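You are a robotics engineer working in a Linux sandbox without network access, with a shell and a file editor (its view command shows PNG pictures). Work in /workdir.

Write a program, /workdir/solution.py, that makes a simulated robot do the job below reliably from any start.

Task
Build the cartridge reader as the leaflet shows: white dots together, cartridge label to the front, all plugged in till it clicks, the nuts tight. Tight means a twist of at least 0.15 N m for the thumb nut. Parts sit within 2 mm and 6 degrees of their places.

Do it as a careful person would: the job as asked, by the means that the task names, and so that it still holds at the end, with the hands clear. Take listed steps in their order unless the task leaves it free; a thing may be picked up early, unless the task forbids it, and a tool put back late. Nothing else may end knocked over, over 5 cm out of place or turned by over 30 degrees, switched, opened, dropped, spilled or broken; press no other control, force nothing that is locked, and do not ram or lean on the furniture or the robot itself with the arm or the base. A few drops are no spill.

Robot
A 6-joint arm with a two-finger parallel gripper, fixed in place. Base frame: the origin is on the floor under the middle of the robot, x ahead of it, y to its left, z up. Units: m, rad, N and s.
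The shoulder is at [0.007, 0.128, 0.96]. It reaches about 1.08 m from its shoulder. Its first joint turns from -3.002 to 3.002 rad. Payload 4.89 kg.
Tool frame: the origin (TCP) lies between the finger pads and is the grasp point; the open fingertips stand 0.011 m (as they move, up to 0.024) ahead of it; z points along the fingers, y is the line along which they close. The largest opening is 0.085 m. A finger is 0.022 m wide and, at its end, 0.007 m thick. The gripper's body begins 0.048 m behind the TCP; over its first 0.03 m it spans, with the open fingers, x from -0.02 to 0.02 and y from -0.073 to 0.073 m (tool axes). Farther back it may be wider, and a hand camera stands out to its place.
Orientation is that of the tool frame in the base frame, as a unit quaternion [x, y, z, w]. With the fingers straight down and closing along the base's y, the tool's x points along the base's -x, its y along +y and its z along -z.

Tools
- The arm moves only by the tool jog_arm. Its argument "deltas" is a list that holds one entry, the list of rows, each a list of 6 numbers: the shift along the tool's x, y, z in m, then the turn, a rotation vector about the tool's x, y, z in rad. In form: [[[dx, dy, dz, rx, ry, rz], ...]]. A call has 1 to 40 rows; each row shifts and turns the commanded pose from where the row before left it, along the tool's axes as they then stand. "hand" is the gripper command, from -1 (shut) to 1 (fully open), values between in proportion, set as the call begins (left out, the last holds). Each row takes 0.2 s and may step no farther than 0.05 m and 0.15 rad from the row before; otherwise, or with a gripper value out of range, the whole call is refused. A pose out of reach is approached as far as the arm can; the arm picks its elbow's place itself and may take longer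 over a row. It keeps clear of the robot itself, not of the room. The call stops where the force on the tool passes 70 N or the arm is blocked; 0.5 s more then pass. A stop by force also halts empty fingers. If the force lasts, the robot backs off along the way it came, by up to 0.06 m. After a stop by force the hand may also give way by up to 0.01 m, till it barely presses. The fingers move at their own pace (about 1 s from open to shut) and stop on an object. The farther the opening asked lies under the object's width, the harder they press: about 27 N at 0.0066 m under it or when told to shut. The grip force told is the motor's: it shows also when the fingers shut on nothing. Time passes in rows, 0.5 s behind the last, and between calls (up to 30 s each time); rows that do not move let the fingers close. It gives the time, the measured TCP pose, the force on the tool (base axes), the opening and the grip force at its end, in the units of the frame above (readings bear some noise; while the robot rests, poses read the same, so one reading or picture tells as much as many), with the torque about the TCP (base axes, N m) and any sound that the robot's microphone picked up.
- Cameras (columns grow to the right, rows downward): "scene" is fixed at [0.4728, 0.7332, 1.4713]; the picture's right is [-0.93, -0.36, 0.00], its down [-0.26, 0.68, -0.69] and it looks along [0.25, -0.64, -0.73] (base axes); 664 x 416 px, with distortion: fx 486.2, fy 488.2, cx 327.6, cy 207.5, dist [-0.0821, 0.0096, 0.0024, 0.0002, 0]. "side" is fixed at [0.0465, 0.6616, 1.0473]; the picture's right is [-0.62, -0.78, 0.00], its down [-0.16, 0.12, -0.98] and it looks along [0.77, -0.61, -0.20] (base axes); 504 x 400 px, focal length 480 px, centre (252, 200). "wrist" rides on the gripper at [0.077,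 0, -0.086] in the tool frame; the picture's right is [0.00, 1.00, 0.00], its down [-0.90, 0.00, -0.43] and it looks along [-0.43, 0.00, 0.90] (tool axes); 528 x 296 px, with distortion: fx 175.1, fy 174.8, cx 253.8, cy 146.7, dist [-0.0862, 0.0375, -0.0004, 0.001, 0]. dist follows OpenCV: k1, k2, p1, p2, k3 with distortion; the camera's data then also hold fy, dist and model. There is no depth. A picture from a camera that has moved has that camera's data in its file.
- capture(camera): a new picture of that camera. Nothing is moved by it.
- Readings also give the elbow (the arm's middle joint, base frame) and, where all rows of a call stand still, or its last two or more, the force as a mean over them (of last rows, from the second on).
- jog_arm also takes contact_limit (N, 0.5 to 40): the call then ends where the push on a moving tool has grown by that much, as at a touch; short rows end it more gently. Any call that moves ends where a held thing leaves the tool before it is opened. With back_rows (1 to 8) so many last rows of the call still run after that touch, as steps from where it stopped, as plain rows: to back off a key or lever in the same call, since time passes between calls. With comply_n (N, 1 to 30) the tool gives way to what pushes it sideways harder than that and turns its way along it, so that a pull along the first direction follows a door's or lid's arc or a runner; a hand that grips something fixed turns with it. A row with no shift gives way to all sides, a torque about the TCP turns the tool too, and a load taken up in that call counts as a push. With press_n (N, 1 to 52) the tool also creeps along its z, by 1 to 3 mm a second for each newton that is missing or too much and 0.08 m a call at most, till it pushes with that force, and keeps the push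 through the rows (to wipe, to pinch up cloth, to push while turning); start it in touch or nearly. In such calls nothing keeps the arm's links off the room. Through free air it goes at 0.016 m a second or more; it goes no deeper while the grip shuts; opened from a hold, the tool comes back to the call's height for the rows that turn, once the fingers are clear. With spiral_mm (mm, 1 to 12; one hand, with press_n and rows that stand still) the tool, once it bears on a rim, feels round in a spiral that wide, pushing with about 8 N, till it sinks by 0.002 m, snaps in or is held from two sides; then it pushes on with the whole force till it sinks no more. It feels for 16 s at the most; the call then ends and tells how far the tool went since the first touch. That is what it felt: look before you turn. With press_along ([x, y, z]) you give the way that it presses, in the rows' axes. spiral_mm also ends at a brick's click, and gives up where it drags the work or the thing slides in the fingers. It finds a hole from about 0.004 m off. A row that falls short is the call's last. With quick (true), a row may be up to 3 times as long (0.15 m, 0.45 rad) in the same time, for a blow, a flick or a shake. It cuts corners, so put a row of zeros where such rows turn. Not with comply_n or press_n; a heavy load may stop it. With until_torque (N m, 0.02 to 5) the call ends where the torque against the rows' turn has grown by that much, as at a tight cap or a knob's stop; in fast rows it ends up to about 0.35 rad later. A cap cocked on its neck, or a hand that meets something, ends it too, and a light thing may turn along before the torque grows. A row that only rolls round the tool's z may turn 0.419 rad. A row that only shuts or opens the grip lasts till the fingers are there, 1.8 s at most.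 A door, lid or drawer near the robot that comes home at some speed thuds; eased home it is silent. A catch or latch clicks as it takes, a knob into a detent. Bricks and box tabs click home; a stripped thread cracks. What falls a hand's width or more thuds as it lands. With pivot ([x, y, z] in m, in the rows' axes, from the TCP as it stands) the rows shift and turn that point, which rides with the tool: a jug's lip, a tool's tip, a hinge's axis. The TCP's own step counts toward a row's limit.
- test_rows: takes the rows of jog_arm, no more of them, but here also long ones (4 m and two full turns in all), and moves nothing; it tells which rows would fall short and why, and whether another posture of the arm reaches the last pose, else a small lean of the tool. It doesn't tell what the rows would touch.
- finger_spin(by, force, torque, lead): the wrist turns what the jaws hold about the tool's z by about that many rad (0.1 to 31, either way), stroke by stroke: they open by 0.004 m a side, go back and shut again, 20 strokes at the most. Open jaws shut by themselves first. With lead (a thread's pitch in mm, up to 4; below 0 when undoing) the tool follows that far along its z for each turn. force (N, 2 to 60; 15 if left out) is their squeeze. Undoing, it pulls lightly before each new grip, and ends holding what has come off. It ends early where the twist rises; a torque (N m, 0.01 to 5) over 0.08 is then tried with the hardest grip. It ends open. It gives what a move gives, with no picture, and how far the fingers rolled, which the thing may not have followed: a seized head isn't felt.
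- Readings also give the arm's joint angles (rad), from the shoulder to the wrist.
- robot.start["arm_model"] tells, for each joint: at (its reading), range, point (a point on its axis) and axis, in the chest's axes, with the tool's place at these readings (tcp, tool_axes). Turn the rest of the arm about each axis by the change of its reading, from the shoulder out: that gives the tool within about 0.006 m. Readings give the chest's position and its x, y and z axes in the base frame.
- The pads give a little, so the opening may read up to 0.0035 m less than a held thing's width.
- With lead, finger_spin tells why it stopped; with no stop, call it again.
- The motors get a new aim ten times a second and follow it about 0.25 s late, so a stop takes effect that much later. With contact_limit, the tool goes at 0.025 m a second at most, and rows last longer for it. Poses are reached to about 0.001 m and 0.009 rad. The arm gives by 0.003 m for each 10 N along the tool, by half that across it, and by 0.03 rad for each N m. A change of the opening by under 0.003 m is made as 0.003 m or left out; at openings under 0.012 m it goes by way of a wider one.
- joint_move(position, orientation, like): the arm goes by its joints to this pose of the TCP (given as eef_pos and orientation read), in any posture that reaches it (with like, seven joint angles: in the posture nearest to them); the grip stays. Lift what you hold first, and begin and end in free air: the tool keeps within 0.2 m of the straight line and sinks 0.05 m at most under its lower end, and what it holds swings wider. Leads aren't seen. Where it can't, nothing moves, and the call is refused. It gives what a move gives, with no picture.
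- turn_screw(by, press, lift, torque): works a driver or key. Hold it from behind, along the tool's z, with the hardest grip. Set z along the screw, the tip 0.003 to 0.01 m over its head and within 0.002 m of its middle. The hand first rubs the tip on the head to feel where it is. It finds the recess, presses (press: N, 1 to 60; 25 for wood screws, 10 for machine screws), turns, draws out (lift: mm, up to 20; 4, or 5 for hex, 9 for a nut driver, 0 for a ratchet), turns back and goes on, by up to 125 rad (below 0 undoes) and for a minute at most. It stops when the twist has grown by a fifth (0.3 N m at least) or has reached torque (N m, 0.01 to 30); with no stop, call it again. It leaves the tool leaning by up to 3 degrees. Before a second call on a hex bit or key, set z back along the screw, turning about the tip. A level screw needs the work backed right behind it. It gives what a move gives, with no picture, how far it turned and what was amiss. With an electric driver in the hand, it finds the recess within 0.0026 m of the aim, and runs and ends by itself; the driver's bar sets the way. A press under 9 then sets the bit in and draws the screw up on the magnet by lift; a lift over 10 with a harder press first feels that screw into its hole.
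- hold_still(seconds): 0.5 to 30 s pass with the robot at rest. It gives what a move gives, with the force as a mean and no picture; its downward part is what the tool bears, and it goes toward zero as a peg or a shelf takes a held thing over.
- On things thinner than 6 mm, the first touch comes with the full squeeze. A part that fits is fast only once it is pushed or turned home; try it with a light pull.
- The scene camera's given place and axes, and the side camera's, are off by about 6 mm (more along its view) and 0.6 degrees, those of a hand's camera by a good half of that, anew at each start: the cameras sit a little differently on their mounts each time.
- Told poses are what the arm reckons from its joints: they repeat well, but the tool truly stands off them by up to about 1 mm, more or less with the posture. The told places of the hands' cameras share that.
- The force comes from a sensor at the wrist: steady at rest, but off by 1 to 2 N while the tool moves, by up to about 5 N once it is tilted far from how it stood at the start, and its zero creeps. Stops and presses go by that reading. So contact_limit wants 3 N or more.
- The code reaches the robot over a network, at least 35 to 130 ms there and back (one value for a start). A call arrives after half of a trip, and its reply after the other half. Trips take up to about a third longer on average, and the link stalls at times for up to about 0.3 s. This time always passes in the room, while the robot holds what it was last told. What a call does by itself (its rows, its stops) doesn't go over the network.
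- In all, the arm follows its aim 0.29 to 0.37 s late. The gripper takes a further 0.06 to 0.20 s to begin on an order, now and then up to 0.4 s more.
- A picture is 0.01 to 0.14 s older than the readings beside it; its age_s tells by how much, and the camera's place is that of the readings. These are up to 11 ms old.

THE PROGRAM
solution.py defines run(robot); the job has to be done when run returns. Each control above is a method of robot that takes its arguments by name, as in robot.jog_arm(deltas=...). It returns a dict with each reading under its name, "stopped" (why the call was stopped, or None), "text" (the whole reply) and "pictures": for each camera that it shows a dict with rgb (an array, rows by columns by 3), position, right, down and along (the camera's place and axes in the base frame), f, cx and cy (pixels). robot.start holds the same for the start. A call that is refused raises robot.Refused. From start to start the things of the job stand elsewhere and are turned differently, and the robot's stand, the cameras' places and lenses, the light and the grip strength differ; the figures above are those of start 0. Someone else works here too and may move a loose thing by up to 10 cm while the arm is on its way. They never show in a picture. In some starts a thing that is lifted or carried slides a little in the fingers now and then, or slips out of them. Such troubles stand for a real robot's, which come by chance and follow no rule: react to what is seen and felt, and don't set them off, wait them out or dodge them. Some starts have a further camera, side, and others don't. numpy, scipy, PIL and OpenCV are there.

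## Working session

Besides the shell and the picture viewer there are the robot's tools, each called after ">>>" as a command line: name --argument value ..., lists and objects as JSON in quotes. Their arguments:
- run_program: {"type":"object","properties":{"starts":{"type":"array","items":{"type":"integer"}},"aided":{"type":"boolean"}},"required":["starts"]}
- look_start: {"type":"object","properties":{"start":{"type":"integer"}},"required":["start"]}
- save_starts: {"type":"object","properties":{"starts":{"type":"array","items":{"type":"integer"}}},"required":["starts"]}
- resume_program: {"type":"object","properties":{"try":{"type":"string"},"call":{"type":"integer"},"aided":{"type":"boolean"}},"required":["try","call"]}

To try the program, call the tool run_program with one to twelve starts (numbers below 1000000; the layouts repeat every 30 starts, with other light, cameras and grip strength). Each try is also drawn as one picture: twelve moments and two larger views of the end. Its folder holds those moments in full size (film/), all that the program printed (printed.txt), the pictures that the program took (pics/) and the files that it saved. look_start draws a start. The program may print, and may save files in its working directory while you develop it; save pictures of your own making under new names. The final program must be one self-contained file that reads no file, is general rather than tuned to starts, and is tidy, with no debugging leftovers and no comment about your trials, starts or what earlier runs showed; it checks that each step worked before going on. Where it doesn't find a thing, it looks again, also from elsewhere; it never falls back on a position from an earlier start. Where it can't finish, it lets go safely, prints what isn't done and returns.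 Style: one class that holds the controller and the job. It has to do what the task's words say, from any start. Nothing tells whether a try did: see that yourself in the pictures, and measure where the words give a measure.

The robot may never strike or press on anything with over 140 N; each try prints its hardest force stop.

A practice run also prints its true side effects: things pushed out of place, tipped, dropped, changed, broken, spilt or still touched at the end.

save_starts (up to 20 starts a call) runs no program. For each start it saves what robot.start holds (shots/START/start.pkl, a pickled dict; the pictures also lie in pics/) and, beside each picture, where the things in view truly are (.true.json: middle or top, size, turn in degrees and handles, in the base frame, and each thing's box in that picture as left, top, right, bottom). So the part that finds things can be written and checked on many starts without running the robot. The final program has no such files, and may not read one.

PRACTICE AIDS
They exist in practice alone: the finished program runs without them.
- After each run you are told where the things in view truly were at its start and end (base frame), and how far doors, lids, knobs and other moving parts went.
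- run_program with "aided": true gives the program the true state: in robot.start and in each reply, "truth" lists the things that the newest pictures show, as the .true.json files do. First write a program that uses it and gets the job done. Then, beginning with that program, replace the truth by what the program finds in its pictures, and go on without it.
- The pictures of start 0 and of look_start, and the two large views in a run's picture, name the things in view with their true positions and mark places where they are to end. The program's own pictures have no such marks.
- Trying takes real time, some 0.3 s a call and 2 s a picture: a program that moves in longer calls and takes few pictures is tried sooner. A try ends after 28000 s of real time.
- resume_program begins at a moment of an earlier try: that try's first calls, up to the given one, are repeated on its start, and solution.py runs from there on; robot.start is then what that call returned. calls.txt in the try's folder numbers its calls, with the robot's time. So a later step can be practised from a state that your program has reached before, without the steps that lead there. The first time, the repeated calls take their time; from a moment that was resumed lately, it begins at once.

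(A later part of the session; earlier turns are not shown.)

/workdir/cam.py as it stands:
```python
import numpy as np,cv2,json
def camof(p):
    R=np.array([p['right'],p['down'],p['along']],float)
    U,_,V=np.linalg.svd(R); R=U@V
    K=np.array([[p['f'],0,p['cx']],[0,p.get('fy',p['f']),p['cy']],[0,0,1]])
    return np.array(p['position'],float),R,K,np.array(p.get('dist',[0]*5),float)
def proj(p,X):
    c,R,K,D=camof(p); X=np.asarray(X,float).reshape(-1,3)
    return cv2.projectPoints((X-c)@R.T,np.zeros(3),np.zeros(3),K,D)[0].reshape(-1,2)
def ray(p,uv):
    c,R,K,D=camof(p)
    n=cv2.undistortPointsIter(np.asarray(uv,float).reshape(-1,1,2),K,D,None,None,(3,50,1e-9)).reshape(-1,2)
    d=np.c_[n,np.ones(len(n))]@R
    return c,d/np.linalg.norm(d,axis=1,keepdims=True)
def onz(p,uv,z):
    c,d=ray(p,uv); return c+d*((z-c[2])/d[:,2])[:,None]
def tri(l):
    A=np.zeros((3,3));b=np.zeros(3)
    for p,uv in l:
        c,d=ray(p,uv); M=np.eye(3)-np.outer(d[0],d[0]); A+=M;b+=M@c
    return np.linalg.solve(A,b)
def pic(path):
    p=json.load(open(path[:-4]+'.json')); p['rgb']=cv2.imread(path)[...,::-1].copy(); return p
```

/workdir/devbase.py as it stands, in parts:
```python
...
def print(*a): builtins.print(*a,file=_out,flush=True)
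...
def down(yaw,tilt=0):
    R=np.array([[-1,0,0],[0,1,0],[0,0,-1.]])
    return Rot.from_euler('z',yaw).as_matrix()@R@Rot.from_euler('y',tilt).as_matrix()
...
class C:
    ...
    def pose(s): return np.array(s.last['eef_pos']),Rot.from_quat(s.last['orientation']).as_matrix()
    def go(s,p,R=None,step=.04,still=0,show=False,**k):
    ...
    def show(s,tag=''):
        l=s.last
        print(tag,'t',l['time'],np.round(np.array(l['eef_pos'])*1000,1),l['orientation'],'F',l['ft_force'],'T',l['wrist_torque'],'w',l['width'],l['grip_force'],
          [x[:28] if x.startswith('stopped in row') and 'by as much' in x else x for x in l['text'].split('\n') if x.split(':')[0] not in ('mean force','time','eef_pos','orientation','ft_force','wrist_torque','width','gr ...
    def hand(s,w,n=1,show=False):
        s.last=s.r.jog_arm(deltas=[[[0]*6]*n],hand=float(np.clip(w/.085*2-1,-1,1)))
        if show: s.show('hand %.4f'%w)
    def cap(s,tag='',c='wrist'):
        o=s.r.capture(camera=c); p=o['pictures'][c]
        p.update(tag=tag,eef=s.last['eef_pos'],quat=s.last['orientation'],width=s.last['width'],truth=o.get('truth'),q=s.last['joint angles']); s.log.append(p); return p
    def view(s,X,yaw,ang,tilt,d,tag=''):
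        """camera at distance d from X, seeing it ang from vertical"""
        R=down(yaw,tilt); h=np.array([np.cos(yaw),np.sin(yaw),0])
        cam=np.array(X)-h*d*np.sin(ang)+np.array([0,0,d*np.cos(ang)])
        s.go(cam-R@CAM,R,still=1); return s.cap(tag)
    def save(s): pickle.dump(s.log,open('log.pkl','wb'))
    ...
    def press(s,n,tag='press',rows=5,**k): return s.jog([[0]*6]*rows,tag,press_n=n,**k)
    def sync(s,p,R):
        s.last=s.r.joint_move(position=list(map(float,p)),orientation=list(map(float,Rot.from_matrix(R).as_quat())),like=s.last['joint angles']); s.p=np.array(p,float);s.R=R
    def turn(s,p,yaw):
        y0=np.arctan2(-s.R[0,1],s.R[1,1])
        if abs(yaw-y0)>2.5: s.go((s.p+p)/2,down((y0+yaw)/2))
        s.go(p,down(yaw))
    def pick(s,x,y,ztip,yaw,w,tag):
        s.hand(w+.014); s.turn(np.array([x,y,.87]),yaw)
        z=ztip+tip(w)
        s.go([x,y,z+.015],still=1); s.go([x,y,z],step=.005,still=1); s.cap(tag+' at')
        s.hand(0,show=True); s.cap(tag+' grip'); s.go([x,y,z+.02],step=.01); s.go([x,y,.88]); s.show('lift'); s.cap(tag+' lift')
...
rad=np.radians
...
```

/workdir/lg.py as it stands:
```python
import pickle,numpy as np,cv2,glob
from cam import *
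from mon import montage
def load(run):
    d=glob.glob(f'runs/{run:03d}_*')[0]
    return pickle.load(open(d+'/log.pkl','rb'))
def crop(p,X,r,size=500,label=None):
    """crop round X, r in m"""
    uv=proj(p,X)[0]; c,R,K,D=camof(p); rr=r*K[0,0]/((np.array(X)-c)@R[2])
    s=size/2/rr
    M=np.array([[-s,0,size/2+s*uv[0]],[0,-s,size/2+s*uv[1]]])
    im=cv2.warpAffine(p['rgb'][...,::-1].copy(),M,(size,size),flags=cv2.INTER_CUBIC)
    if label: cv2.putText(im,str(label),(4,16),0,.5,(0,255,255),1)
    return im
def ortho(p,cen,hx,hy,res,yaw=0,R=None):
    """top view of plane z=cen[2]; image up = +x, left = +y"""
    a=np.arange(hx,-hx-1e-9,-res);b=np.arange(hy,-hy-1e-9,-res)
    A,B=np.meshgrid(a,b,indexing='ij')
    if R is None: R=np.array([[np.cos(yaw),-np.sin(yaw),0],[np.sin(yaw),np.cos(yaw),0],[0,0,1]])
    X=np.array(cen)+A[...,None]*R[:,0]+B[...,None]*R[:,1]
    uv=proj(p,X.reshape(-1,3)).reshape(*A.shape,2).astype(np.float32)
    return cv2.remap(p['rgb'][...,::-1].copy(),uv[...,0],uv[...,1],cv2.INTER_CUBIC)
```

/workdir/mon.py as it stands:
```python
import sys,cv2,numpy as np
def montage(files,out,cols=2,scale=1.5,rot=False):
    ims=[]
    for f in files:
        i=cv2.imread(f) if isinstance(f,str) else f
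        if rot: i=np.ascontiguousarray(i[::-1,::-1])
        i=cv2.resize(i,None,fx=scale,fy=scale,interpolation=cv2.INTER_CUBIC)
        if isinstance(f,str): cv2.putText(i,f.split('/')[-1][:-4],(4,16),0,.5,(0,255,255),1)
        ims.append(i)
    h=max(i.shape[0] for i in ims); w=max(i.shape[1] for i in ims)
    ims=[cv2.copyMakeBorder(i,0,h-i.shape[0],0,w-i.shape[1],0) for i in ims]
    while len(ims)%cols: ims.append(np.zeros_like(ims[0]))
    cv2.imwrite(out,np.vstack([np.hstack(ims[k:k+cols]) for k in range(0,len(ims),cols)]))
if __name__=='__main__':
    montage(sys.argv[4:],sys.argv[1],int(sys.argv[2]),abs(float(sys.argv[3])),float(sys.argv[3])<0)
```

```bash
cd /workdir; cat runs/013*/out.txt
```

```text
[755.2 127.2 804. ] t 210.2 [754.8 127.3 803.6] [-0.706, 0.708, -0.002, -0.001] F [-0.3, -0.5, 0.6] T [0.04, -0.02, 0.0] w 0.0267 27.3 []
(1, 1) t 220.3 [754.5 127.1 798.9] [-0.705, 0.709, -0.008, 0.0] F [0.9, -1.1, 0.7] T [0.0, 0.05, 0.02] w 0.0267 26.6 ['the tool went since the first touch: [-0.0007, -0.0001, -0.0018]', 'stopped in row 5: it sank and bears again, or is held from two sides; the commanded pose is now the measured one']
[754.2 126.2 804. ] t 223.1 [753.5 126.3 803.7] [0.708, -0.706, -0.001, -0.001] F [0.4, -0.1, 0.6] T [0.0, 0.04, -0.01] w 0.0267 27.1 []
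(0, 0) t 232.2 [755.4 127.3 798.8] [0.707, -0.707, 0.002, 0.006] F [-0.5, -0.8, 2.1] T [-0.01, 0.06, -0.02] w 0.0267 26.1 ['the tool went since the first touch: [0.0009, 0.0011, -0.0018]', 'stopped in row 5: it sank and bears again, or is held from two sides; the commanded pose is now the measured one']
[756.2 128.2 804. ] t 235.1 [756.2 128.  804.1] [0.707, -0.707, -0.001, -0.001] F [0.2, 0.3, 0.6] T [-0.04, 0.02, -0.02] w 0.0267 27.1 []
(2, 2) t 243.1 [754.5 124.5 801. ] [-0.705, 0.71, 0.0, 0.007] F [0.2, 0.2, 2.5] T [-0.01, 0.04, -0.03] w 0.0267 26.7 ['the tool went since the first touch: [-0.0014, -0.003, -0.0001]', 'stopped in row 5: it sank and bears again, or is held from two sides; the commanded pose is now the measured one']
[755.2 125.2 804. ] t 245.9 [755.3 125.1 804. ] [0.708, -0.706, -0.001, 0.002] F [0.6, -0.2, 0.7] T [0.0, 0.11, -0.01] w 0.0267 26.6 []
(1, -1) t 253.3 [754.1 126.5 799.2] [-0.706, 0.708, -0.006, 0.006] F [1.3, -0.5, 1.2] T [0.03, 0.15, -0.01] w 0.0267 26.5 ['the tool went since the first touch: [-0.0014, 0.0014, -0.0015]', 'stopped in row 5: it sank and bears again, or is held from two sides; the commanded pose is now the measured one']
[755.2 129.2 804. ] t 256.1 [755.3 129.3 804.4] [-0.706, 0.708, 0.002, 0.001] F [0.5, 0.0, 0.9] T [-0.02, 0.07, -0.02] w 0.0267 26.8 []
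(1, 3) t 263.5 [753.9 125.9 801.1] [0.707, -0.707, 0.006, -0.007] F [1.0, 0.2, 2.0] T [-0.02, 0.04, -0.03] w 0.0267 26.6 ['the tool went since the first touch: [-0.0014, -0.0031, -0.0003]', 'stopped in row 5: it sank and bears again, or is held from two sides; the commanded pose is now the measured one']
[755.2 127.2 804. ] t 266.3 [754.8 127.2 804.1] [-0.707, 0.707, -0.002, -0.001] F [-0.2, -0.8, 0.6] T [0.08, -0.04, -0.03] w 0.0267 26.9 []
(1, 1) t 273.7 [755.1 124.9 799.8] [0.709, -0.705, -0.003, -0.005] F [0.4, 0.7, 1.4] T [0.01, 0.0, -0.07] w 0.0267 27.0 ['the tool went since the first touch: [0.0001, -0.0024, -0.0015]', 'stopped in row 5: it sank and bears again, or is held from two sides; the commanded pose is now the measured one']
[755.1 124.9 790. ] t 278.0 [755.  124.9 801.2] [-0.707, 0.708, 0.0, -0.001] F [0.3, 0.7, 2.2] T [-0.13, 0.01, -0.03] w 0.0267 27.1 ['stopped in row 5: the force ']
press t 279.7 [755.  124.9 801. ] [-0.707, 0.708, -0.001, 0.0] F [-0.4, 0.4, 4.9] T [-0.11, 0.05, -0.03] w 0.0267 26.6 []
press t 281.3 [755.1 124.8 800.1] [-0.707, 0.708, -0.001, 0.0] F [-1.4, 0.9, 9.5] T [-0.15, 0.11, -0.02] w 0.0267 26.6 []
press t 283.0 [755.4 125.2 798.5] [-0.707, 0.708, -0.001, 0.0] F [-2.4, -0.3, 13.5] T [0.03, 0.13, -0.02] w 0.0267 26.9 []
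press t 284.6 [755.5 125.4 795.7] [0.707, -0.707, 0.001, 0.0] F [-3.5, 0.1, 17.7] T [-0.11, 0.16, 0.03] w 0.0267 26.9 ['heard: snap']
press t 286.3 [755.6 125.4 795.2] [0.707, -0.707, 0.001, -0.001] F [-4.9, 1.0, 31.2] T [-0.03, 0.23, 0.02] w 0.0267 27.0 []
hand 0.0330 t 288.2 [755.5 125.4 795.5] [0.707, -0.707, 0.001, 0.0] F [0.5, -0.3, 0.5] T [0.0, 0.06, -0.01] w 0.0328 0.1 []
```

```bash
cd /workdir
tail -2 runs/013_start0/calls.txt; cat > e.py <<'E'
def run(robot):
    c=C(robot)
    c.sync(c.p+[0,0,.02],down(rad(90)))
    c.pick(.6225,.3933,.7475,rad(81),.018,'ctl')
    c.turn(np.array([.70,.33,.80]),rad(90))
    c.go([.70,.33,.778],still=1); c.go([.70,.33,.765],step=.002,contact_limit=4,show=True); c.cap('put'); c.press(6); c.cap('put2')
    c.hand(.03,show=True); c.go(c.p+[0,0,.06]); c.cap('left')
    t=[x for x in c.log[-1]['truth'] if 'contr' in x['name']][0]; print(t)
    c.sync(c.p+[0,0,.02],down(rad(90)))
    c.pick(t['centre'][0]-.0002,t['centre'][1]+.0002,.749,rad(t['yaw']),.018,'ctl')
    S=np.array([.7932,.1262,0])
    c.turn(S+[0,0,.88],rad(90)); c.turn(S+[0,0,.88],rad(-90))
    c.go(S+[0,0,.815],still=1,show=True); c.cap('hover')
    c.go(S+[0,0,.804],still=1,show=True)
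    c.press(25,spiral_mm=3); c.cap('pressed')
    c.hand(.024,show=True); c.go(c.p+[0,0,.08]); c.cap(' left')
    print([x for x in c.log[-1]['truth'] if 'contr' in x['name']])
    c.sync(c.p+[0,0,.02],down(rad(-90)))
    c.pick(.8898,-.0788,.7695,rad(-90),.018,'cover')
    S=np.array([.8248,.1362,0])
    c.go(S+[0,0,.88]); c.go(S+[0,0,.858],still=1,show=True); c.cap('hover')
    c.go(S+[0,0,.81],step=.003,contact_limit=5,show=True); c.cap('down')
    c.save()
E
cat devbase.py e.py > solution.py
```

```text
200 289.3 s jog_arm
201 289.3 s capture
```

>>> resume_program --try "runs/013_start0" --call 201 --aided true

```text
start 0: the program ran to its end; ended at 375 s after 58 calls; force stops 0; side effects: cr cover is still touched; picture: runs/014_start0/film.png
truly, at the start (base frame, m): spacer middle [0.648, 0.058, 0.749], turned 158.0 degrees; spacer middle [0.75, 0.329, 0.749], turned -7.0 degrees; spacer middle [0.64, 0.336, 0.749], turned -124.0 degrees; spacer middle [0.629, 0.142, 0.749], turned -65.0 degrees; reader board middle [0.875, 0.376, 0.771], turned 93.0 degrees; clear cover middle [0.85, -0.079, 0.761], turned -90.0 degrees; memory chip middle [0.745, 0.274, 0.748], turned -118.0 degrees; memory chip middle [0.63, 0.282, 0.748], turned 67.0 degrees; controller module middle [0.623, 0.393, 0.748], turned 81.0 degrees; display module middle [0.742, 0.37, 0.75], turned -172.0 degrees; thumb nut middle [0.745, -0.011, 0.75], turned -73.0 degrees; thumb nut middle [0.735, -0.059, 0.75], turned -90.0 degrees; thumb nut middle [0.675, -0.004, 0.75], turned -90.0 degrees; thumb nut middle [0.675, -0.059, 0.75], turned -90.0 degrees; menu knob middle [0.763, -0.192, 0.75], turned -162.0 degrees; game cartridge middle [0.735, -0.126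, 0.773], turned -90.0 degrees
truly, at the end (base frame, m): reader board middle [0.785, 0.137, 0.784], turned -90.0 degrees; clear cover middle [0.786, 0.136, 0.783], turned -90.0 degrees; memory chip middle [0.793, 0.179, 0.77], turned -90.0 degrees; memory chip middle [0.757, 0.179, 0.77], turned -90.0 degrees; controller module middle [0.793, 0.129, 0.777], turned -89.0 degrees; display module middle [0.755, 0.127, 0.774], turned -90.0 degrees; thumb nut middle [0.745, -0.011, 0.75], turned -73.0 degrees; thumb nut middle [0.735, -0.059, 0.75], turned -90.0 degrees; thumb nut middle [0.675, -0.004, 0.75], turned -90.0 degrees; thumb nut middle [0.675, -0.059, 0.75], turned -90.0 degrees; menu knob middle [0.763, -0.192, 0.75], turned -161.0 degrees; game cartridge middle [0.735, -0.126, 0.773], turned -90.0 degrees; reader base middle [0.785, 0.136, 0.772], turned -90.0 degrees; reader kit mat middle [0.775, 0.136, 0.746], turned -90.0 degrees; cartridge reader leaflet middle [1.077, 0.153, 0.873], turned -83.0 degrees; brown carton back bottom flap middle [0.939, 0.091, 0.476], turned to 0.0 degrees (shut 90.0, open 0.0)
truly, parts that move: brown carton back bottom flap turns from 90 (shut) to 0 (open) degrees: 0 at the start, 0 to 0 on the way, 0 at the end; brown carton left bottom flap turns from 90 (shut) to 0 (open) degrees: 0 at the start, 0 to 0 on the way, 0 at the end
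```

```bash
cd /workdir; cat runs/014*/out.txt; tail -1 runs/014*/calls.txt; python3 -c "
from lg import *
L=load(14); print([(i,p['tag']) for i,p in enumerate(L)])
montage([L[i]['rgb'][...,::-1] for i in (0,2,3,4,8,9,10,11,12,14,15,16)],'v/a.png',3,1.2,True)
"
```

```text
hand 0.0000 t 297.9 [622.6 393.5 775.6] [-0.651, 0.759, -0.001, 0.001] F [-1.9, -1.0, 9.9] T [0.03, 0.12, -0.02] w 0.0088 27.1 []
[622.5 393.3 791.4] t 299.1 [622.2 393.6 790.8] [-0.651, 0.759, -0.001, 0.0] F [0.6, -0.5, 0.2] T [0.05, 0.09, -0.01] w 0.0 21.8 ['stopped in row 3: the held thing left the tool; the commanded pose is now the measured one']
lift t 300.3 [622.2 393.6 880.4] [-0.651, 0.759, -0.001, 0.001] F [-0.1, 0.1, -0.5] T [-0.05, -0.03, -0.02] w 0.0 21.5 []
[700. 330. 765.] t 305.0 [699.8 330.3 768. ] [0.708, -0.706, 0.001, -0.001] F [-0.4, -0.4, 1.5] T [0.05, -0.06, 0.01] w 0.0 21.7 ['stopped in row 7: the force ']
press t 306.7 [699.8 330.3 768. ] [0.708, -0.706, 0.001, -0.001] F [-1.6, -0.8, 5.5] T [0.04, -0.05, 0.0] w 0.0 17.0 []
hand 0.0300 t 308.6 [699.8 330.3 768. ] [0.708, -0.706, 0.001, -0.001] F [0.4, 0.0, 1.0] T [-0.02, 0.08, 0.01] w 0.03 0.1 []
{'name': 'controller module', 'centre': [0.598, 0.396, 0.745], 'size': [0.046, 0.018, 0.013], 'yaw': 83.0, 'tilt': 175, 'foot_top_z': [0.737, 0.754]}
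hand 0.0000 t 318.1 [598.  396.4 772.6] [-0.663, 0.748, 0.0, -0.002] F [-0.1, 0.8, 1.0] T [-0.14, 0.04, -0.01] w 0.016 26.5 []
lift t 320.7 [598.  396.3 879.3] [-0.663, 0.748, 0.0, -0.002] F [0.6, 0.4, -0.1] T [-0.07, 0.09, -0.04] w 0.016 26.4 []
[793.2 126.2 815. ] t 332.3 [793.1 126.4 814.7] [0.706, 0.708, -0.001, 0.001] F [1.1, -0.6, 0.9] T [0.07, 0.16, -0.04] w 0.016 26.5 []
[793.2 126.2 804. ] t 333.4 [793.2 126.1 805.5] [0.705, 0.709, 0.0, -0.001] F [-0.4, -0.4, 4.0] T [0.08, 0.06, 0.01] w 0.016 26.5 []
press t 350.4 [793.3 128.8 802.7] [0.702, 0.712, -0.001, 0.002] F [-2.7, -0.5, 9.0] T [0.0, 0.0, -0.03] w 0.016 27.0 ['the tool went since the first touch: [-0.0001, 0.0026, -0.0029]']
hand 0.0240 t 352.6 [793.2 128.8 802.7] [0.702, 0.712, -0.001, 0.002] F [-0.5, 0.2, 0.7] T [-0.04, -0.06, -0.02] w 0.024 0.1 []
[{'name': 'controller module', 'centre': [0.793, 0.129, 0.777], 'size': [0.046, 0.018, 0.013], 'yaw': -89.0, 'tilt': 180, 'foot_top_z': [0.77, 0.783]}]
hand 0.0000 t 363.5 [890.  -78.8 793.9] [0.708, 0.706, -0.001, 0.001] F [-0.2, -0.6, 1.1] T [0.15, 0.01, 0.04] w 0.0187 26.9 []
lift t 366.2 [890.2 -78.5 880.6] [0.708, 0.706, -0.001, 0.002] F [0.2, -0.1, -0.4] T [-0.01, 0.01, -0.02] w 0.0187 26.3 []
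[824.8 136.2 858. ] t 370.9 [825.4 135.9 858.3] [0.708, 0.707, 0.001, -0.001] F [0.1, 0.0, -0.5] T [-0.01, -0.01, 0.01] w 0.0187 27.1 []
[824.8 136.2 810. ] t 374.9 [825.8 135.7 815.6] [0.708, 0.706, -0.001, 0.001] F [0.5, 0.2, 1.0] T [-0.13, 0.08, -0.02] w 0.0187 26.9 ['stopped in row 16: the force']
259 375.0 s capture
[(0, 'ctl at'), (1, 'ctl grip'), (2, 'ctl lift'), (3, 'put'), (4, 'put2'), (5, 'left'), (6, 'ctl at'), (7, 'ctl grip'), (8, 'ctl lift'), (9, 'hover'), (10, 'pressed'), (11, ' left'), (12, 'cover at'), (13, 'cover grip'), (14, 'cover lift'), (15, 'hover'), (16, 'down')]
```

View /workdir/v/a.png

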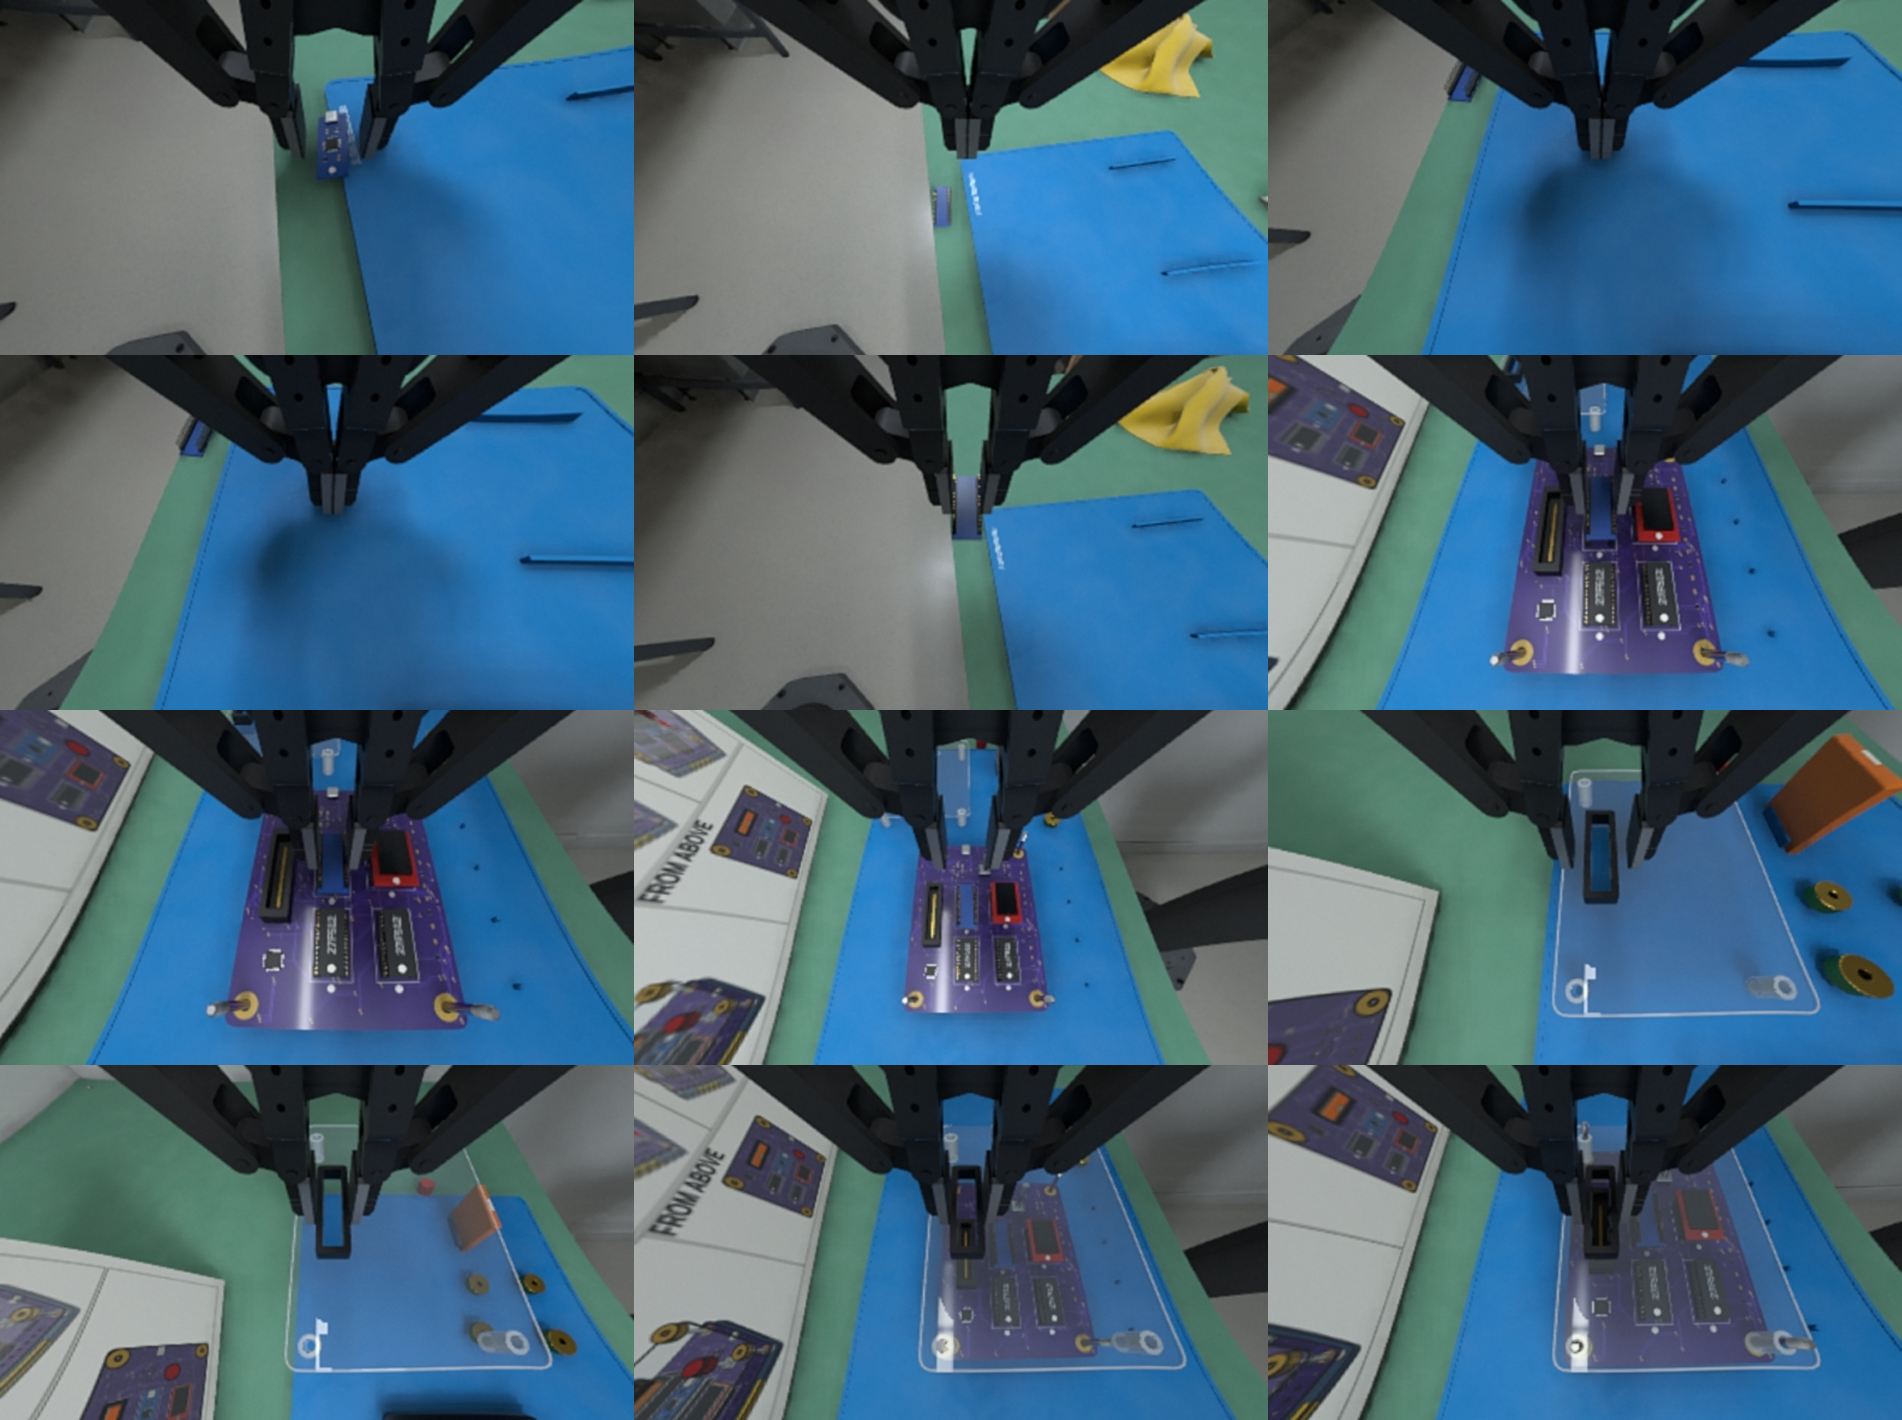

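```bash
cd /workdir
cat > e.py <<'E'
def run(robot):
    c=C(robot)
    c.hand(.03,show=True); c.go(c.p+[0,0,.07]); c.sync(c.p+[0,0,.003],down(-np.pi/2))
    c.view(B+[0,0,.79],-np.pi/2,.15,0,.16,'cover on')
    c.pick(.7448,-.0108,.7465,rad(-90),.021,'nut')
    S=np.array([.7848-.052,.1362-.075,0])
    c.sync(S+[0,0,.85],down(rad(0)))
    c.go(S+[0,0,.833],still=1,show=True); c.cap('hover')
    c.go(S+[0,0,.81],step=.002,contact_limit=4,show=True); c.cap('touch')
    c.press(6,spiral_mm=3); c.cap('spiral')
    for i in range(4):
        c.last=robot.finger_spin(by=31,lead=.7,torque=.2); c.show('spin'); c.p,c.R=c.pose(); 
        print([x for x in c.cap('spun')['truth'] if 'nut' in x['name'] and x['centre'][2]>.76])
        if c.last['stopped']: break
    c.save()
E
cat devbase.py e.py > solution.py
```

```text
(no output)
```

>>> resume_program --try "runs/014_start0" --call 259 --aided true

```text
start 0: the program ran to its end; ended at 555 s after 28 calls; force stops 0; side effects: none; picture: runs/015_start0/film.png
truly, at the start (base frame, m): spacer middle [0.648, 0.058, 0.749], turned 158.0 degrees; spacer middle [0.75, 0.329, 0.749], turned -7.0 degrees; spacer middle [0.64, 0.336, 0.749], turned -124.0 degrees; spacer middle [0.629, 0.142, 0.749], turned -65.0 degrees; reader board middle [0.875, 0.376, 0.771], turned 93.0 degrees; clear cover middle [0.85, -0.079, 0.761], turned -90.0 degrees; memory chip middle [0.745, 0.274, 0.748], turned -118.0 degrees; memory chip middle [0.63, 0.282, 0.748], turned 67.0 degrees; controller module middle [0.623, 0.393, 0.748], turned 81.0 degrees; display module middle [0.742, 0.37, 0.75], turned -172.0 degrees; thumb nut middle [0.745, -0.011, 0.75], turned -73.0 degrees; thumb nut middle [0.735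, -0.059, 0.75], turned -90.0 degrees; thumb nut middle [0.675, -0.004, 0.75], turned -90.0 degrees; thumb nut middle [0.675, -0.059, 0.75], turned -90.0 degrees; menu knob middle [0.763, -0.192, 0.75], turned -162.0 degrees; game cartridge middle [0.735, -0.126, 0.773], turned -90.0 degrees
truly, at the end (base frame, m): spacer middle [0.734, 0.212, 0.759], turned -66.0 degrees; reader board middle [0.785, 0.137, 0.784], turned -90.0 degrees; clear cover middle [0.786, 0.136, 0.783], turned -90.0 degrees; memory chip middle [0.793, 0.179, 0.77], turned -90.0 degrees; memory chip middle [0.757, 0.179, 0.77], turned -90.0 degrees; controller module middle [0.793, 0.129, 0.777], turned -89.0 degrees; display module middle [0.755, 0.127, 0.774], turned -90.0 degrees; thumb nut middle [0.733, 0.061, 0.796], turned -7.0 degrees; thumb nut middle [0.735, -0.059, 0.75], turned -90.0 degrees; thumb nut middle [0.675, -0.004, 0.75], turned -90.0 degrees; thumb nut middle [0.675, -0.059, 0.75], turned -90.0 degrees; menu knob middle [0.763, -0.192, 0.75], turned -161.0 degrees; game cartridge middle [0.735, -0.126, 0.773], turned -90.0 degrees; reader base middle [0.785, 0.136, 0.772], turned -90.0 degrees; reader kit mat middle [0.775, 0.136, 0.746], turned -90.0 degrees; cartridge reader leaflet middle [1.077, 0.153, 0.873], turned -83.0 degrees
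truly, parts that move: brown carton left bottom flap turns from 90 (shut) to 0 (open) degrees: 0 at the start, 0 to 0 on the way, 0 at the end
```

```bash
cd /workdir; cat runs/015*/out.txt; tail -1 runs/015*/calls.txt; python3 -c "
from lg import *
L=load(15); print([(i,p['tag']) for i,p in enumerate(L)])
montage([p['rgb'][...,::-1] for p in L][:9],'v/a.png',3,1.2,True)
"
```

```text
hand 0.0300 t 376.0 [825.6 135.7 815.7] [0.708, 0.706, -0.001, 0.001] F [0.4, 0.1, 0.5] T [-0.03, 0.07, -0.02] w 0.0305 0.0 []
hand 0.0000 t 385.9 [745.1 -11.1 770.5] [0.708, 0.706, 0.0, 0.001] F [0.4, 0.6, 1.6] T [-0.09, 0.03, -0.03] w 0.0195 27.0 []
lift t 388.5 [744.9 -10.9 880.4] [0.708, 0.706, 0.0, 0.001] F [0.0, -0.3, 0.3] T [0.03, 0.02, -0.04] w 0.0195 26.4 []
[732.8  61.2 833. ] t 392.1 [733.   61.1 832.9] [0.002, 1.0, -0.002, 0.001] F [0.5, -0.3, 0.9] T [0.01, 0.07, -0.02] w 0.0195 27.2 []
[732.8  61.2 810. ] t 394.2 [733.   61.4 821.4] [0.002, 1.0, -0.001, 0.0] F [0.8, 0.1, 1.4] T [0.02, 0.14, -0.01] w 0.0195 26.9 ['stopped in row 8: the force ']
press t 399.1 [732.9  61.4 821.3] [0.001, 1.0, -0.001, 0.004] F [0.8, 0.3, 1.0] T [0.01, 0.08, -0.03] w 0.0195 26.9 ['the tool went since the first touch: [-0.0001, 0.0, -0.0001]', 'stopped in row 5: it sank and bears again, or is held from two sides; the commanded pose is now the measured one']
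spin t 461.7 [733.6  61.9 819.5] [0.985, 0.17, 0.0, 0.008] F [0.5, -0.1, 0.3] T [0.0, 0.08, -0.05] w 0.0295 0.1 ['fingers rolled: 18.5', 'strokes: 7']
[{'name': 'thumb nut', 'centre': [0.733, 0.061, 0.799], 'size': [0.021, 0.021, 0.012], 'yaw': 42.0, 'tilt': 0, 'foot_top_z': [0.793, 0.805]}]
spin t 522.2 [733.   61.4 818.3] [0.985, 0.174, -0.005, 0.002] F [-0.2, 0.3, 0.5] T [-0.06, 0.0, -0.06] w 0.0295 0.0 ['fingers rolled: 15.708', 'strokes: 6']
[{'name': 'thumb nut', 'centre': [0.733, 0.061, 0.797], 'size': [0.021, 0.021, 0.012], 'yaw': -137.0, 'tilt': 0, 'foot_top_z': [0.791, 0.803]}]
spin t 555.4 [733.4  61.4 818.2] [0.247, 0.969, -0.005, -0.002] F [0.6, 0.2, 0.8] T [-0.02, 0.09, -0.04] w 0.0295 0.0 ['fingers rolled: 3.543', 'strokes: 4', 'stopped: the twist at the wrist rose to the torque asked for']
[{'name': 'thumb nut', 'centre': [0.733, 0.061, 0.796], 'size': [0.021, 0.021, 0.012], 'yaw': -7.0, 'tilt': 0, 'foot_top_z': [0.79, 0.802]}]
287 555.4 s capture
[(0, 'cover on'), (1, 'nut at'), (2, 'nut grip'), (3, 'nut lift'), (4, 'hover'), (5, 'touch'), (6, 'spiral'), (7, 'spun'), (8, 'spun'), (9, 'spun')]
```

View /workdir/v/a.png

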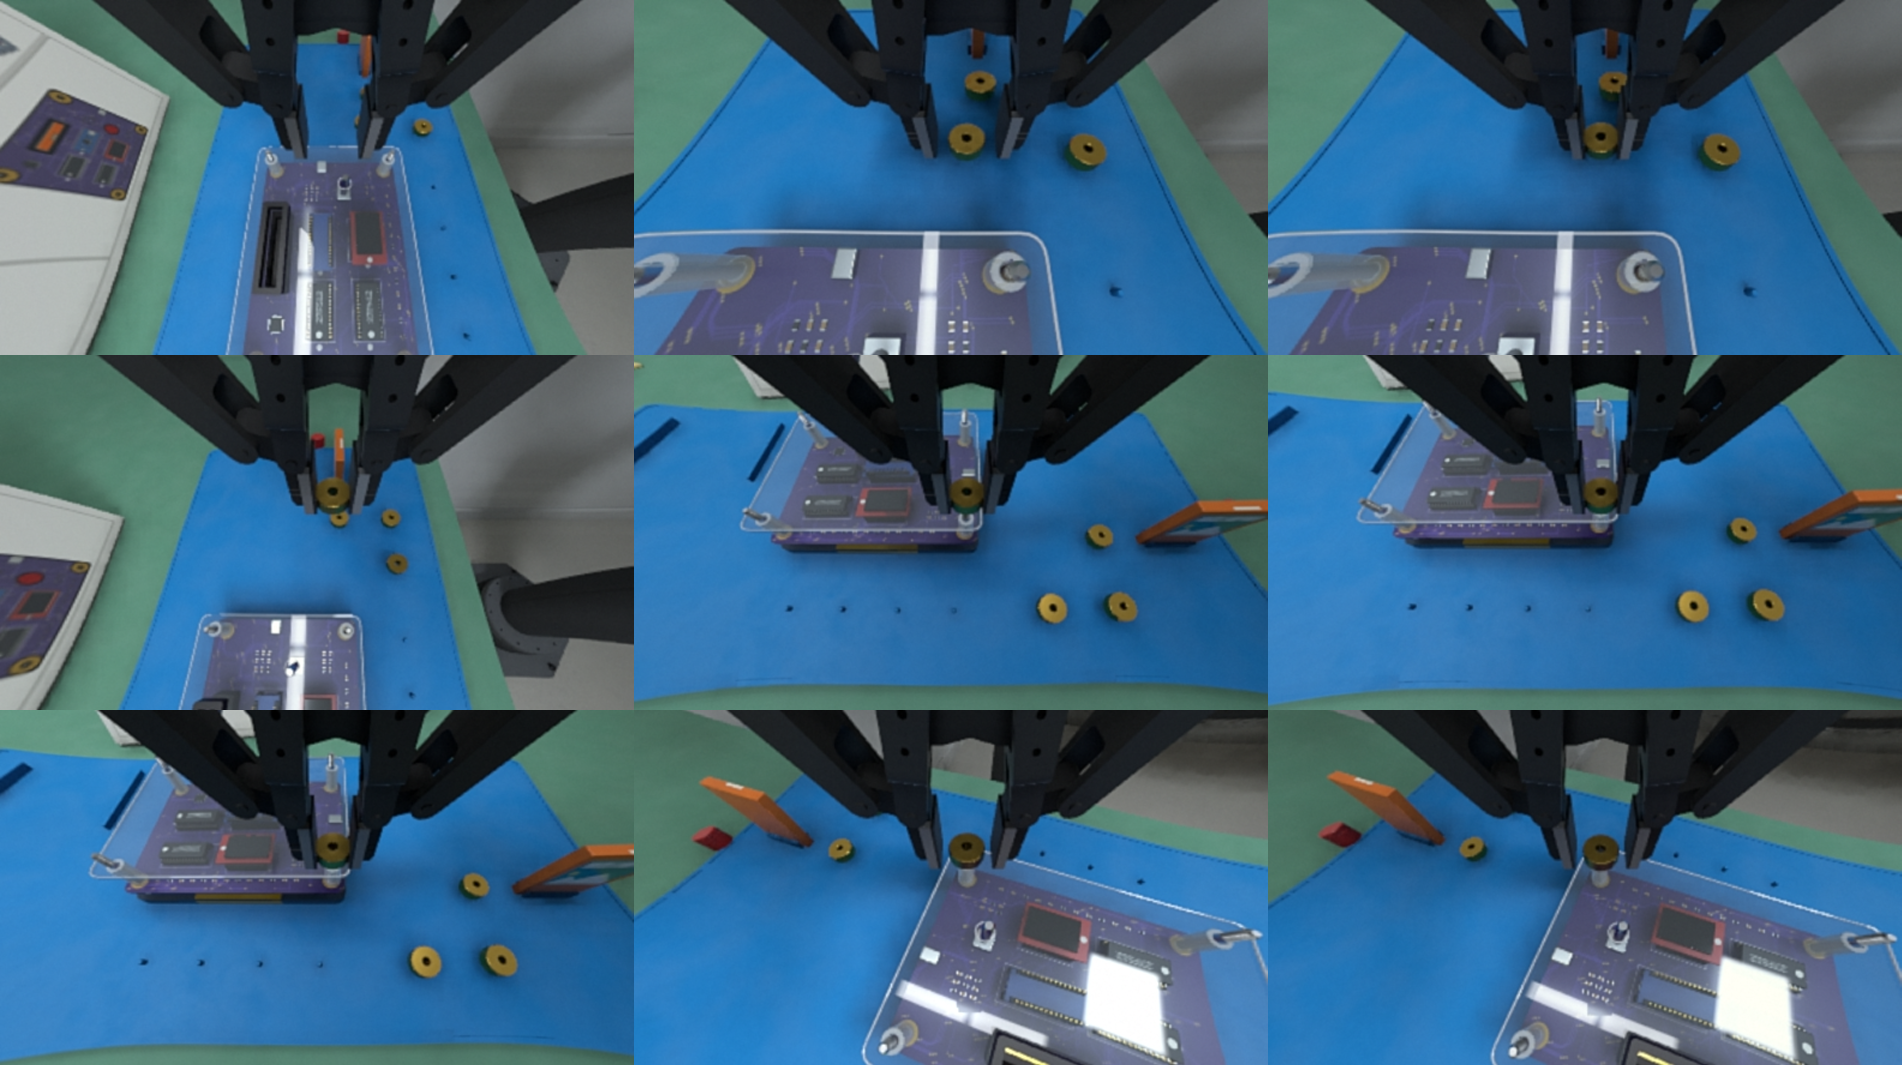

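```bash
cd /workdir
cat > e.py <<'E'
def tr(c,n): return [x for x in c.cap()['truth'] if n in x['name']]
def run(robot):
    c=C(robot)
    c.go(c.p+[0,0,.07]); c.sync(c.p+[0,0,.003],down(-np.pi/2))
    c.pick(.7628,-.1918,.7455,rad(-90),.020,'knob')
    c.turn(np.array([.84,-.08,.80]),rad(-90))
    c.go([.84,-.08,.778],still=1); c.go([.84,-.08,.765],step=.002,contact_limit=4,show=True); c.cap('put')
    c.hand(.03,show=True); c.go(c.p+[0,0,.08]); t=tr(c,'knob')[0]; print(t)
    c.sync(c.p+[0,0,.02],down(rad(-90)))
    c.pick(t['centre'][0]-.0002,t['centre'][1]+.0002,.749,rad(-90),.020,'knob')
    S=np.array([.7848-.012,.1367-.05,0])
    c.sync(S+[0,0,.86],down(rad(-90)))
    c.go(S+[0,0,.838],still=1,show=True); c.cap('hover')
    c.go(S+[0,0,.81],step=.002,contact_limit=4,show=True); c.cap('touch')
    c.press(8,spiral_mm=3); c.cap('spiral'); c.press(15); c.press(20); c.press(25); c.press(30)
    c.hand(.03,show=True); c.go(c.p+[0,0,.07]); print(tr(c,'knob'))
    c.sync(c.p+[0,0,.003],down(-np.pi/2))
    c.pick(.7348,-.1258,.786,rad(-90),.009,'cart')
    S=np.array([.7848+.04,.1367,0])
    c.sync(S+[0,0,.89],down(rad(-90)))
    c.go(S+[0,0,.872],still=1,show=True); c.cap('hover')
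    c.go(S+[0,0,.82],step=.002,contact_limit=4,show=True); c.cap('touch')
    c.press(8,spiral_mm=3); c.cap('spiral'); c.press(15); c.press(20); c.press(25); c.press(30)
    c.hand(.03,show=True); c.go(c.p+[0,0,.07]); print(tr(c,'cartr'))
    c.save()
E
cat devbase.py e.py > solution.py
```

```text
(no output)
```

>>> resume_program --try "runs/015_start0" --call 287 --aided true

```text
start 0: the program ran to its end; ended at 646 s after 69 calls; force stops 0; side effects: none; picture: runs/016_start0/film.png
truly, at the start (base frame, m): spacer middle [0.648, 0.058, 0.749], turned 158.0 degrees; spacer middle [0.75, 0.329, 0.749], turned -7.0 degrees; spacer middle [0.64, 0.336, 0.749], turned -124.0 degrees; spacer middle [0.629, 0.142, 0.749], turned -65.0 degrees; reader board middle [0.875, 0.376, 0.771], turned 93.0 degrees; clear cover middle [0.85, -0.079, 0.761], turned -90.0 degrees; memory chip middle [0.745, 0.274, 0.748], turned -118.0 degrees; memory chip middle [0.63, 0.282, 0.748], turned 67.0 degrees; controller module middle [0.623, 0.393, 0.748], turned 81.0 degrees; display module middle [0.742, 0.37, 0.75], turned -172.0 degrees; thumb nut middle [0.745, -0.011, 0.75], turned -73.0 degrees; thumb nut middle [0.735, -0.059, 0.75], turned -90.0 degrees; thumb nut middle [0.675, -0.004, 0.75], turned -90.0 degrees; thumb nut middle [0.675, -0.059, 0.75], turned -90.0 degrees; menu knob middle [0.763, -0.192, 0.75], turned -162.0 degrees; game cartridge middle [0.735, -0.126, 0.773], turned -90.0 degrees
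truly, at the end (base frame, m): reader board middle [0.786, 0.137, 0.784], turned -90.0 degrees; clear cover middle [0.786, 0.136, 0.783], turned -90.0 degrees; memory chip middle [0.794, 0.179, 0.77], turned -90.0 degrees; memory chip middle [0.758, 0.179, 0.77], turned -90.0 degrees; controller module middle [0.793, 0.129, 0.777], turned -89.0 degrees; display module middle [0.756, 0.127, 0.774], turned -90.0 degrees; thumb nut middle [0.733, 0.061, 0.796], turned -7.0 degrees; thumb nut middle [0.735, -0.059, 0.75], turned -90.0 degrees; thumb nut middle [0.675, -0.004, 0.75], turned -90.0 degrees; thumb nut middle [0.675, -0.059, 0.75], turned -90.0 degrees; menu knob middle [0.773, 0.087, 0.8], turned -157.0 degrees; game cartridge middle [0.826, 0.137, 0.798], turned -90.0 degrees; reader base middle [0.785, 0.136, 0.772], turned -90.0 degrees; reader kit mat middle [0.775, 0.136, 0.746], turned -90.0 degrees; cartridge reader leaflet middle [1.077, 0.153, 0.873], turned -83.0 degrees; brown carton back bottom flap middle [0.939, 0.091, 0.476], turned to 0.0 degrees (shut 90.0, open 0.0)
truly, parts that move: brown carton back bottom flap turns from 90 (shut) to 0 (open) degrees: 0 at the start, 0 to 0 on the way, 0 at the end
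```

```bash
cd /workdir; cat runs/016*/out.txt; tail -1 runs/016*/calls.txt; python3 -c "
from lg import *
L=load(16); print([(i,p['tag']) for i,p in enumerate(L)])
montage([L[i]['rgb'][...,::-1] for i in (0,2,4,7,8,10,11,12,14,15,17,18)],'v/a.png',3,1.2,True)
"
```

```text
hand 0.0000 t 566.0 [ 762.8 -191.9  769.6] [0.707, 0.708, -0.001, -0.001] F [0.5, 0.0, 0.8] T [-0.03, 0.04, -0.03] w 0.0195 27.0 []
lift t 568.6 [ 762.7 -192.1  879.5] [0.707, 0.708, -0.001, -0.001] F [0.4, 0.3, 0.0] T [-0.08, 0.09, -0.03] w 0.0195 26.9 []
[840. -80. 765.] t 572.7 [840.1 -80.5 773.6] [0.707, 0.708, -0.001, -0.001] F [0.5, 0.1, 0.9] T [-0.01, 0.1, -0.01] w 0.0195 26.8 ['stopped in row 5: the force ']
hand 0.0300 t 574.0 [840.1 -80.5 773.6] [0.707, 0.708, -0.001, -0.001] F [0.5, 0.0, 0.6] T [0.0, 0.09, -0.01] w 0.0305 0.1 []
{'name': 'menu knob', 'centre': [0.84, -0.079, 0.751], 'size': [0.02, 0.02, 0.015], 'yaw': -158.0, 'tilt': 0, 'foot_top_z': [0.744, 0.759]}
hand 0.0000 t 582.9 [839.9 -78.8 773.1] [0.707, 0.708, -0.001, -0.001] F [0.5, 0.2, 1.0] T [-0.02, 0.1, -0.04] w 0.0195 26.9 []
lift t 585.5 [839.5 -78.3 879.7] [0.707, 0.708, -0.001, -0.001] F [0.2, -0.1, -0.5] T [-0.02, 0.05, -0.03] w 0.0195 26.6 []
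[772.8  86.7 838. ] t 589.5 [773.1  86.6 838.2] [0.707, 0.708, -0.001, -0.001] F [0.2, 0.0, 0.3] T [-0.01, 0.05, -0.02] w 0.0195 27.0 []
[772.8  86.7 810. ] t 592.0 [773.   86.8 822.5] [0.707, 0.708, -0.001, -0.001] F [0.9, 0.4, 1.5] T [-0.05, 0.1, -0.05] w 0.0195 26.9 ['stopped in row 10: the force']
press t 598.7 [772.6  88.  822.4] [0.707, 0.707, 0.001, 0.006] F [0.7, -1.1, 0.7] T [0.03, 0.01, -0.07] w 0.0195 26.5 ['the tool went since the first touch: [-0.0005, 0.001, 0.0002]', 'stopped in row 5: it sank and bears again, or is held from two sides; the commanded pose is now the measured one']
press t 600.4 [772.9  87.6 821.1] [0.707, 0.707, 0.001, 0.006] F [-2.0, -2.2, 14.9] T [-0.05, 0.19, -0.06] w 0.0195 26.9 ['heard: snap']
press t 602.0 [773.   87.6 820.9] [0.707, 0.707, 0.001, 0.007] F [-3.9, -2.3, 21.1] T [-0.03, 0.22, -0.07] w 0.0195 27.1 []
press t 603.7 [773.1  87.6 820.6] [0.707, 0.707, 0.001, 0.007] F [-4.6, -2.1, 23.7] T [-0.07, 0.26, -0.07] w 0.0195 26.8 []
press t 605.3 [773.1  87.9 817.5] [0.707, 0.707, 0.001, 0.006] F [-7.0, -0.4, 28.1] T [0.01, 0.33, -0.05] w 0.0195 26.8 []
hand 0.0300 t 607.2 [773.1  87.8 817.5] [0.707, 0.707, 0.0, 0.006] F [0.1, -0.4, 0.7] T [0.04, 0.02, -0.04] w 0.0305 0.0 []
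[{'name': 'menu knob', 'centre': [0.773, 0.087, 0.8], 'size': [0.02, 0.02, 0.015], 'yaw': -157.0, 'tilt': 0, 'foot_top_z': [0.792, 0.808]}]
hand 0.0000 t 616.5 [ 734.8 -125.9  810.3] [0.707, 0.707, -0.001, 0.0] F [0.6, 0.4, 0.3] T [-0.06, 0.11, -0.04] w 0.0092 26.5 []
lift t 618.9 [ 734.4 -125.7  880.5] [0.707, 0.707, -0.001, 0.0] F [0.4, 0.1, -0.2] T [-0.02, 0.08, -0.06] w 0.0088 27.0 []
[824.8 136.7 872. ] t 623.0 [825.  136.6 872.4] [0.707, 0.707, 0.0, 0.0] F [0.5, -0.2, 0.0] T [0.03, 0.1, -0.02] w 0.0088 26.8 []
[824.8 136.7 820. ] t 627.2 [824.8 136.8 843.3] [0.707, 0.707, -0.001, 0.0] F [0.9, 0.1, 1.5] T [-0.05, 0.09, -0.02] w 0.0088 27.0 ['stopped in row 18: the force']
press t 635.9 [824.5 137.7 840.5] [0.705, 0.709, -0.005, 0.01] F [0.5, -1.3, 1.2] T [-0.04, 0.08, -0.08] w 0.0088 26.9 ['the tool went since the first touch: [-0.0004, 0.0009, -0.002]', 'stopped in row 5: it sank and bears again, or is held from two sides; the commanded pose is now the measured one']
press t 637.7 [825.1 137.6 839.7] [0.705, 0.709, -0.004, 0.009] F [-1.8, -0.7, 14.0] T [0.03, 0.25, -0.08] w 0.0088 26.7 []
press t 639.4 [825.5 137.3 835.2] [0.705, 0.709, -0.003, 0.008] F [-3.8, -0.9, 19.1] T [0.13, 0.29, -0.03] w 0.0088 26.7 ['heard: snap']
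press t 641.0 [825.4 137.2 835.1] [0.705, 0.709, -0.001, 0.009] F [-3.6, -0.1, 24.0] T [0.15, 0.22, -0.02] w 0.0088 26.7 []
press t 642.7 [825.5 137.2 835. ] [0.705, 0.709, 0.0, 0.009] F [-4.2, 0.0, 29.7] T [0.18, 0.25, -0.03] w 0.0092 26.7 []
hand 0.0300 t 644.8 [825.8 137.1 835.4] [0.705, 0.709, -0.002, 0.007] F [-0.1, -0.1, 0.4] T [0.01, -0.01, -0.01] w 0.03 0.1 []
[{'name': 'game cartridge', 'centre': [0.826, 0.137, 0.798], 'size': [0.052, 0.009, 0.058], 'yaw': -90.0, 'tilt': 0, 'foot_top_z': [0.769, 0.827]}, {'name': 'cartridge reader leaflet', 'centre': [1.077, 0.153, 0.873], 'size': [0.42, 0.193, 0.265], 'yaw': -83.0, 'tilt': 0, 'foot_top_z': [0.74, 1.005]}]
356 645.8 s capture
[(0, 'knob at'), (1, 'knob grip'), (2, 'knob lift'), (3, 'put'), (4, ''), (5, 'knob at'), (6, 'knob grip'), (7, 'knob lift'), (8, 'hover'), (9, 'touch'), (10, 'spiral'), (11, ''), (12, 'cart at'), (13, 'cart grip'), (14, 'cart lift'), (15, 'hover'), (16, 'touch'), (17, 'spiral'), (18, '')]
```

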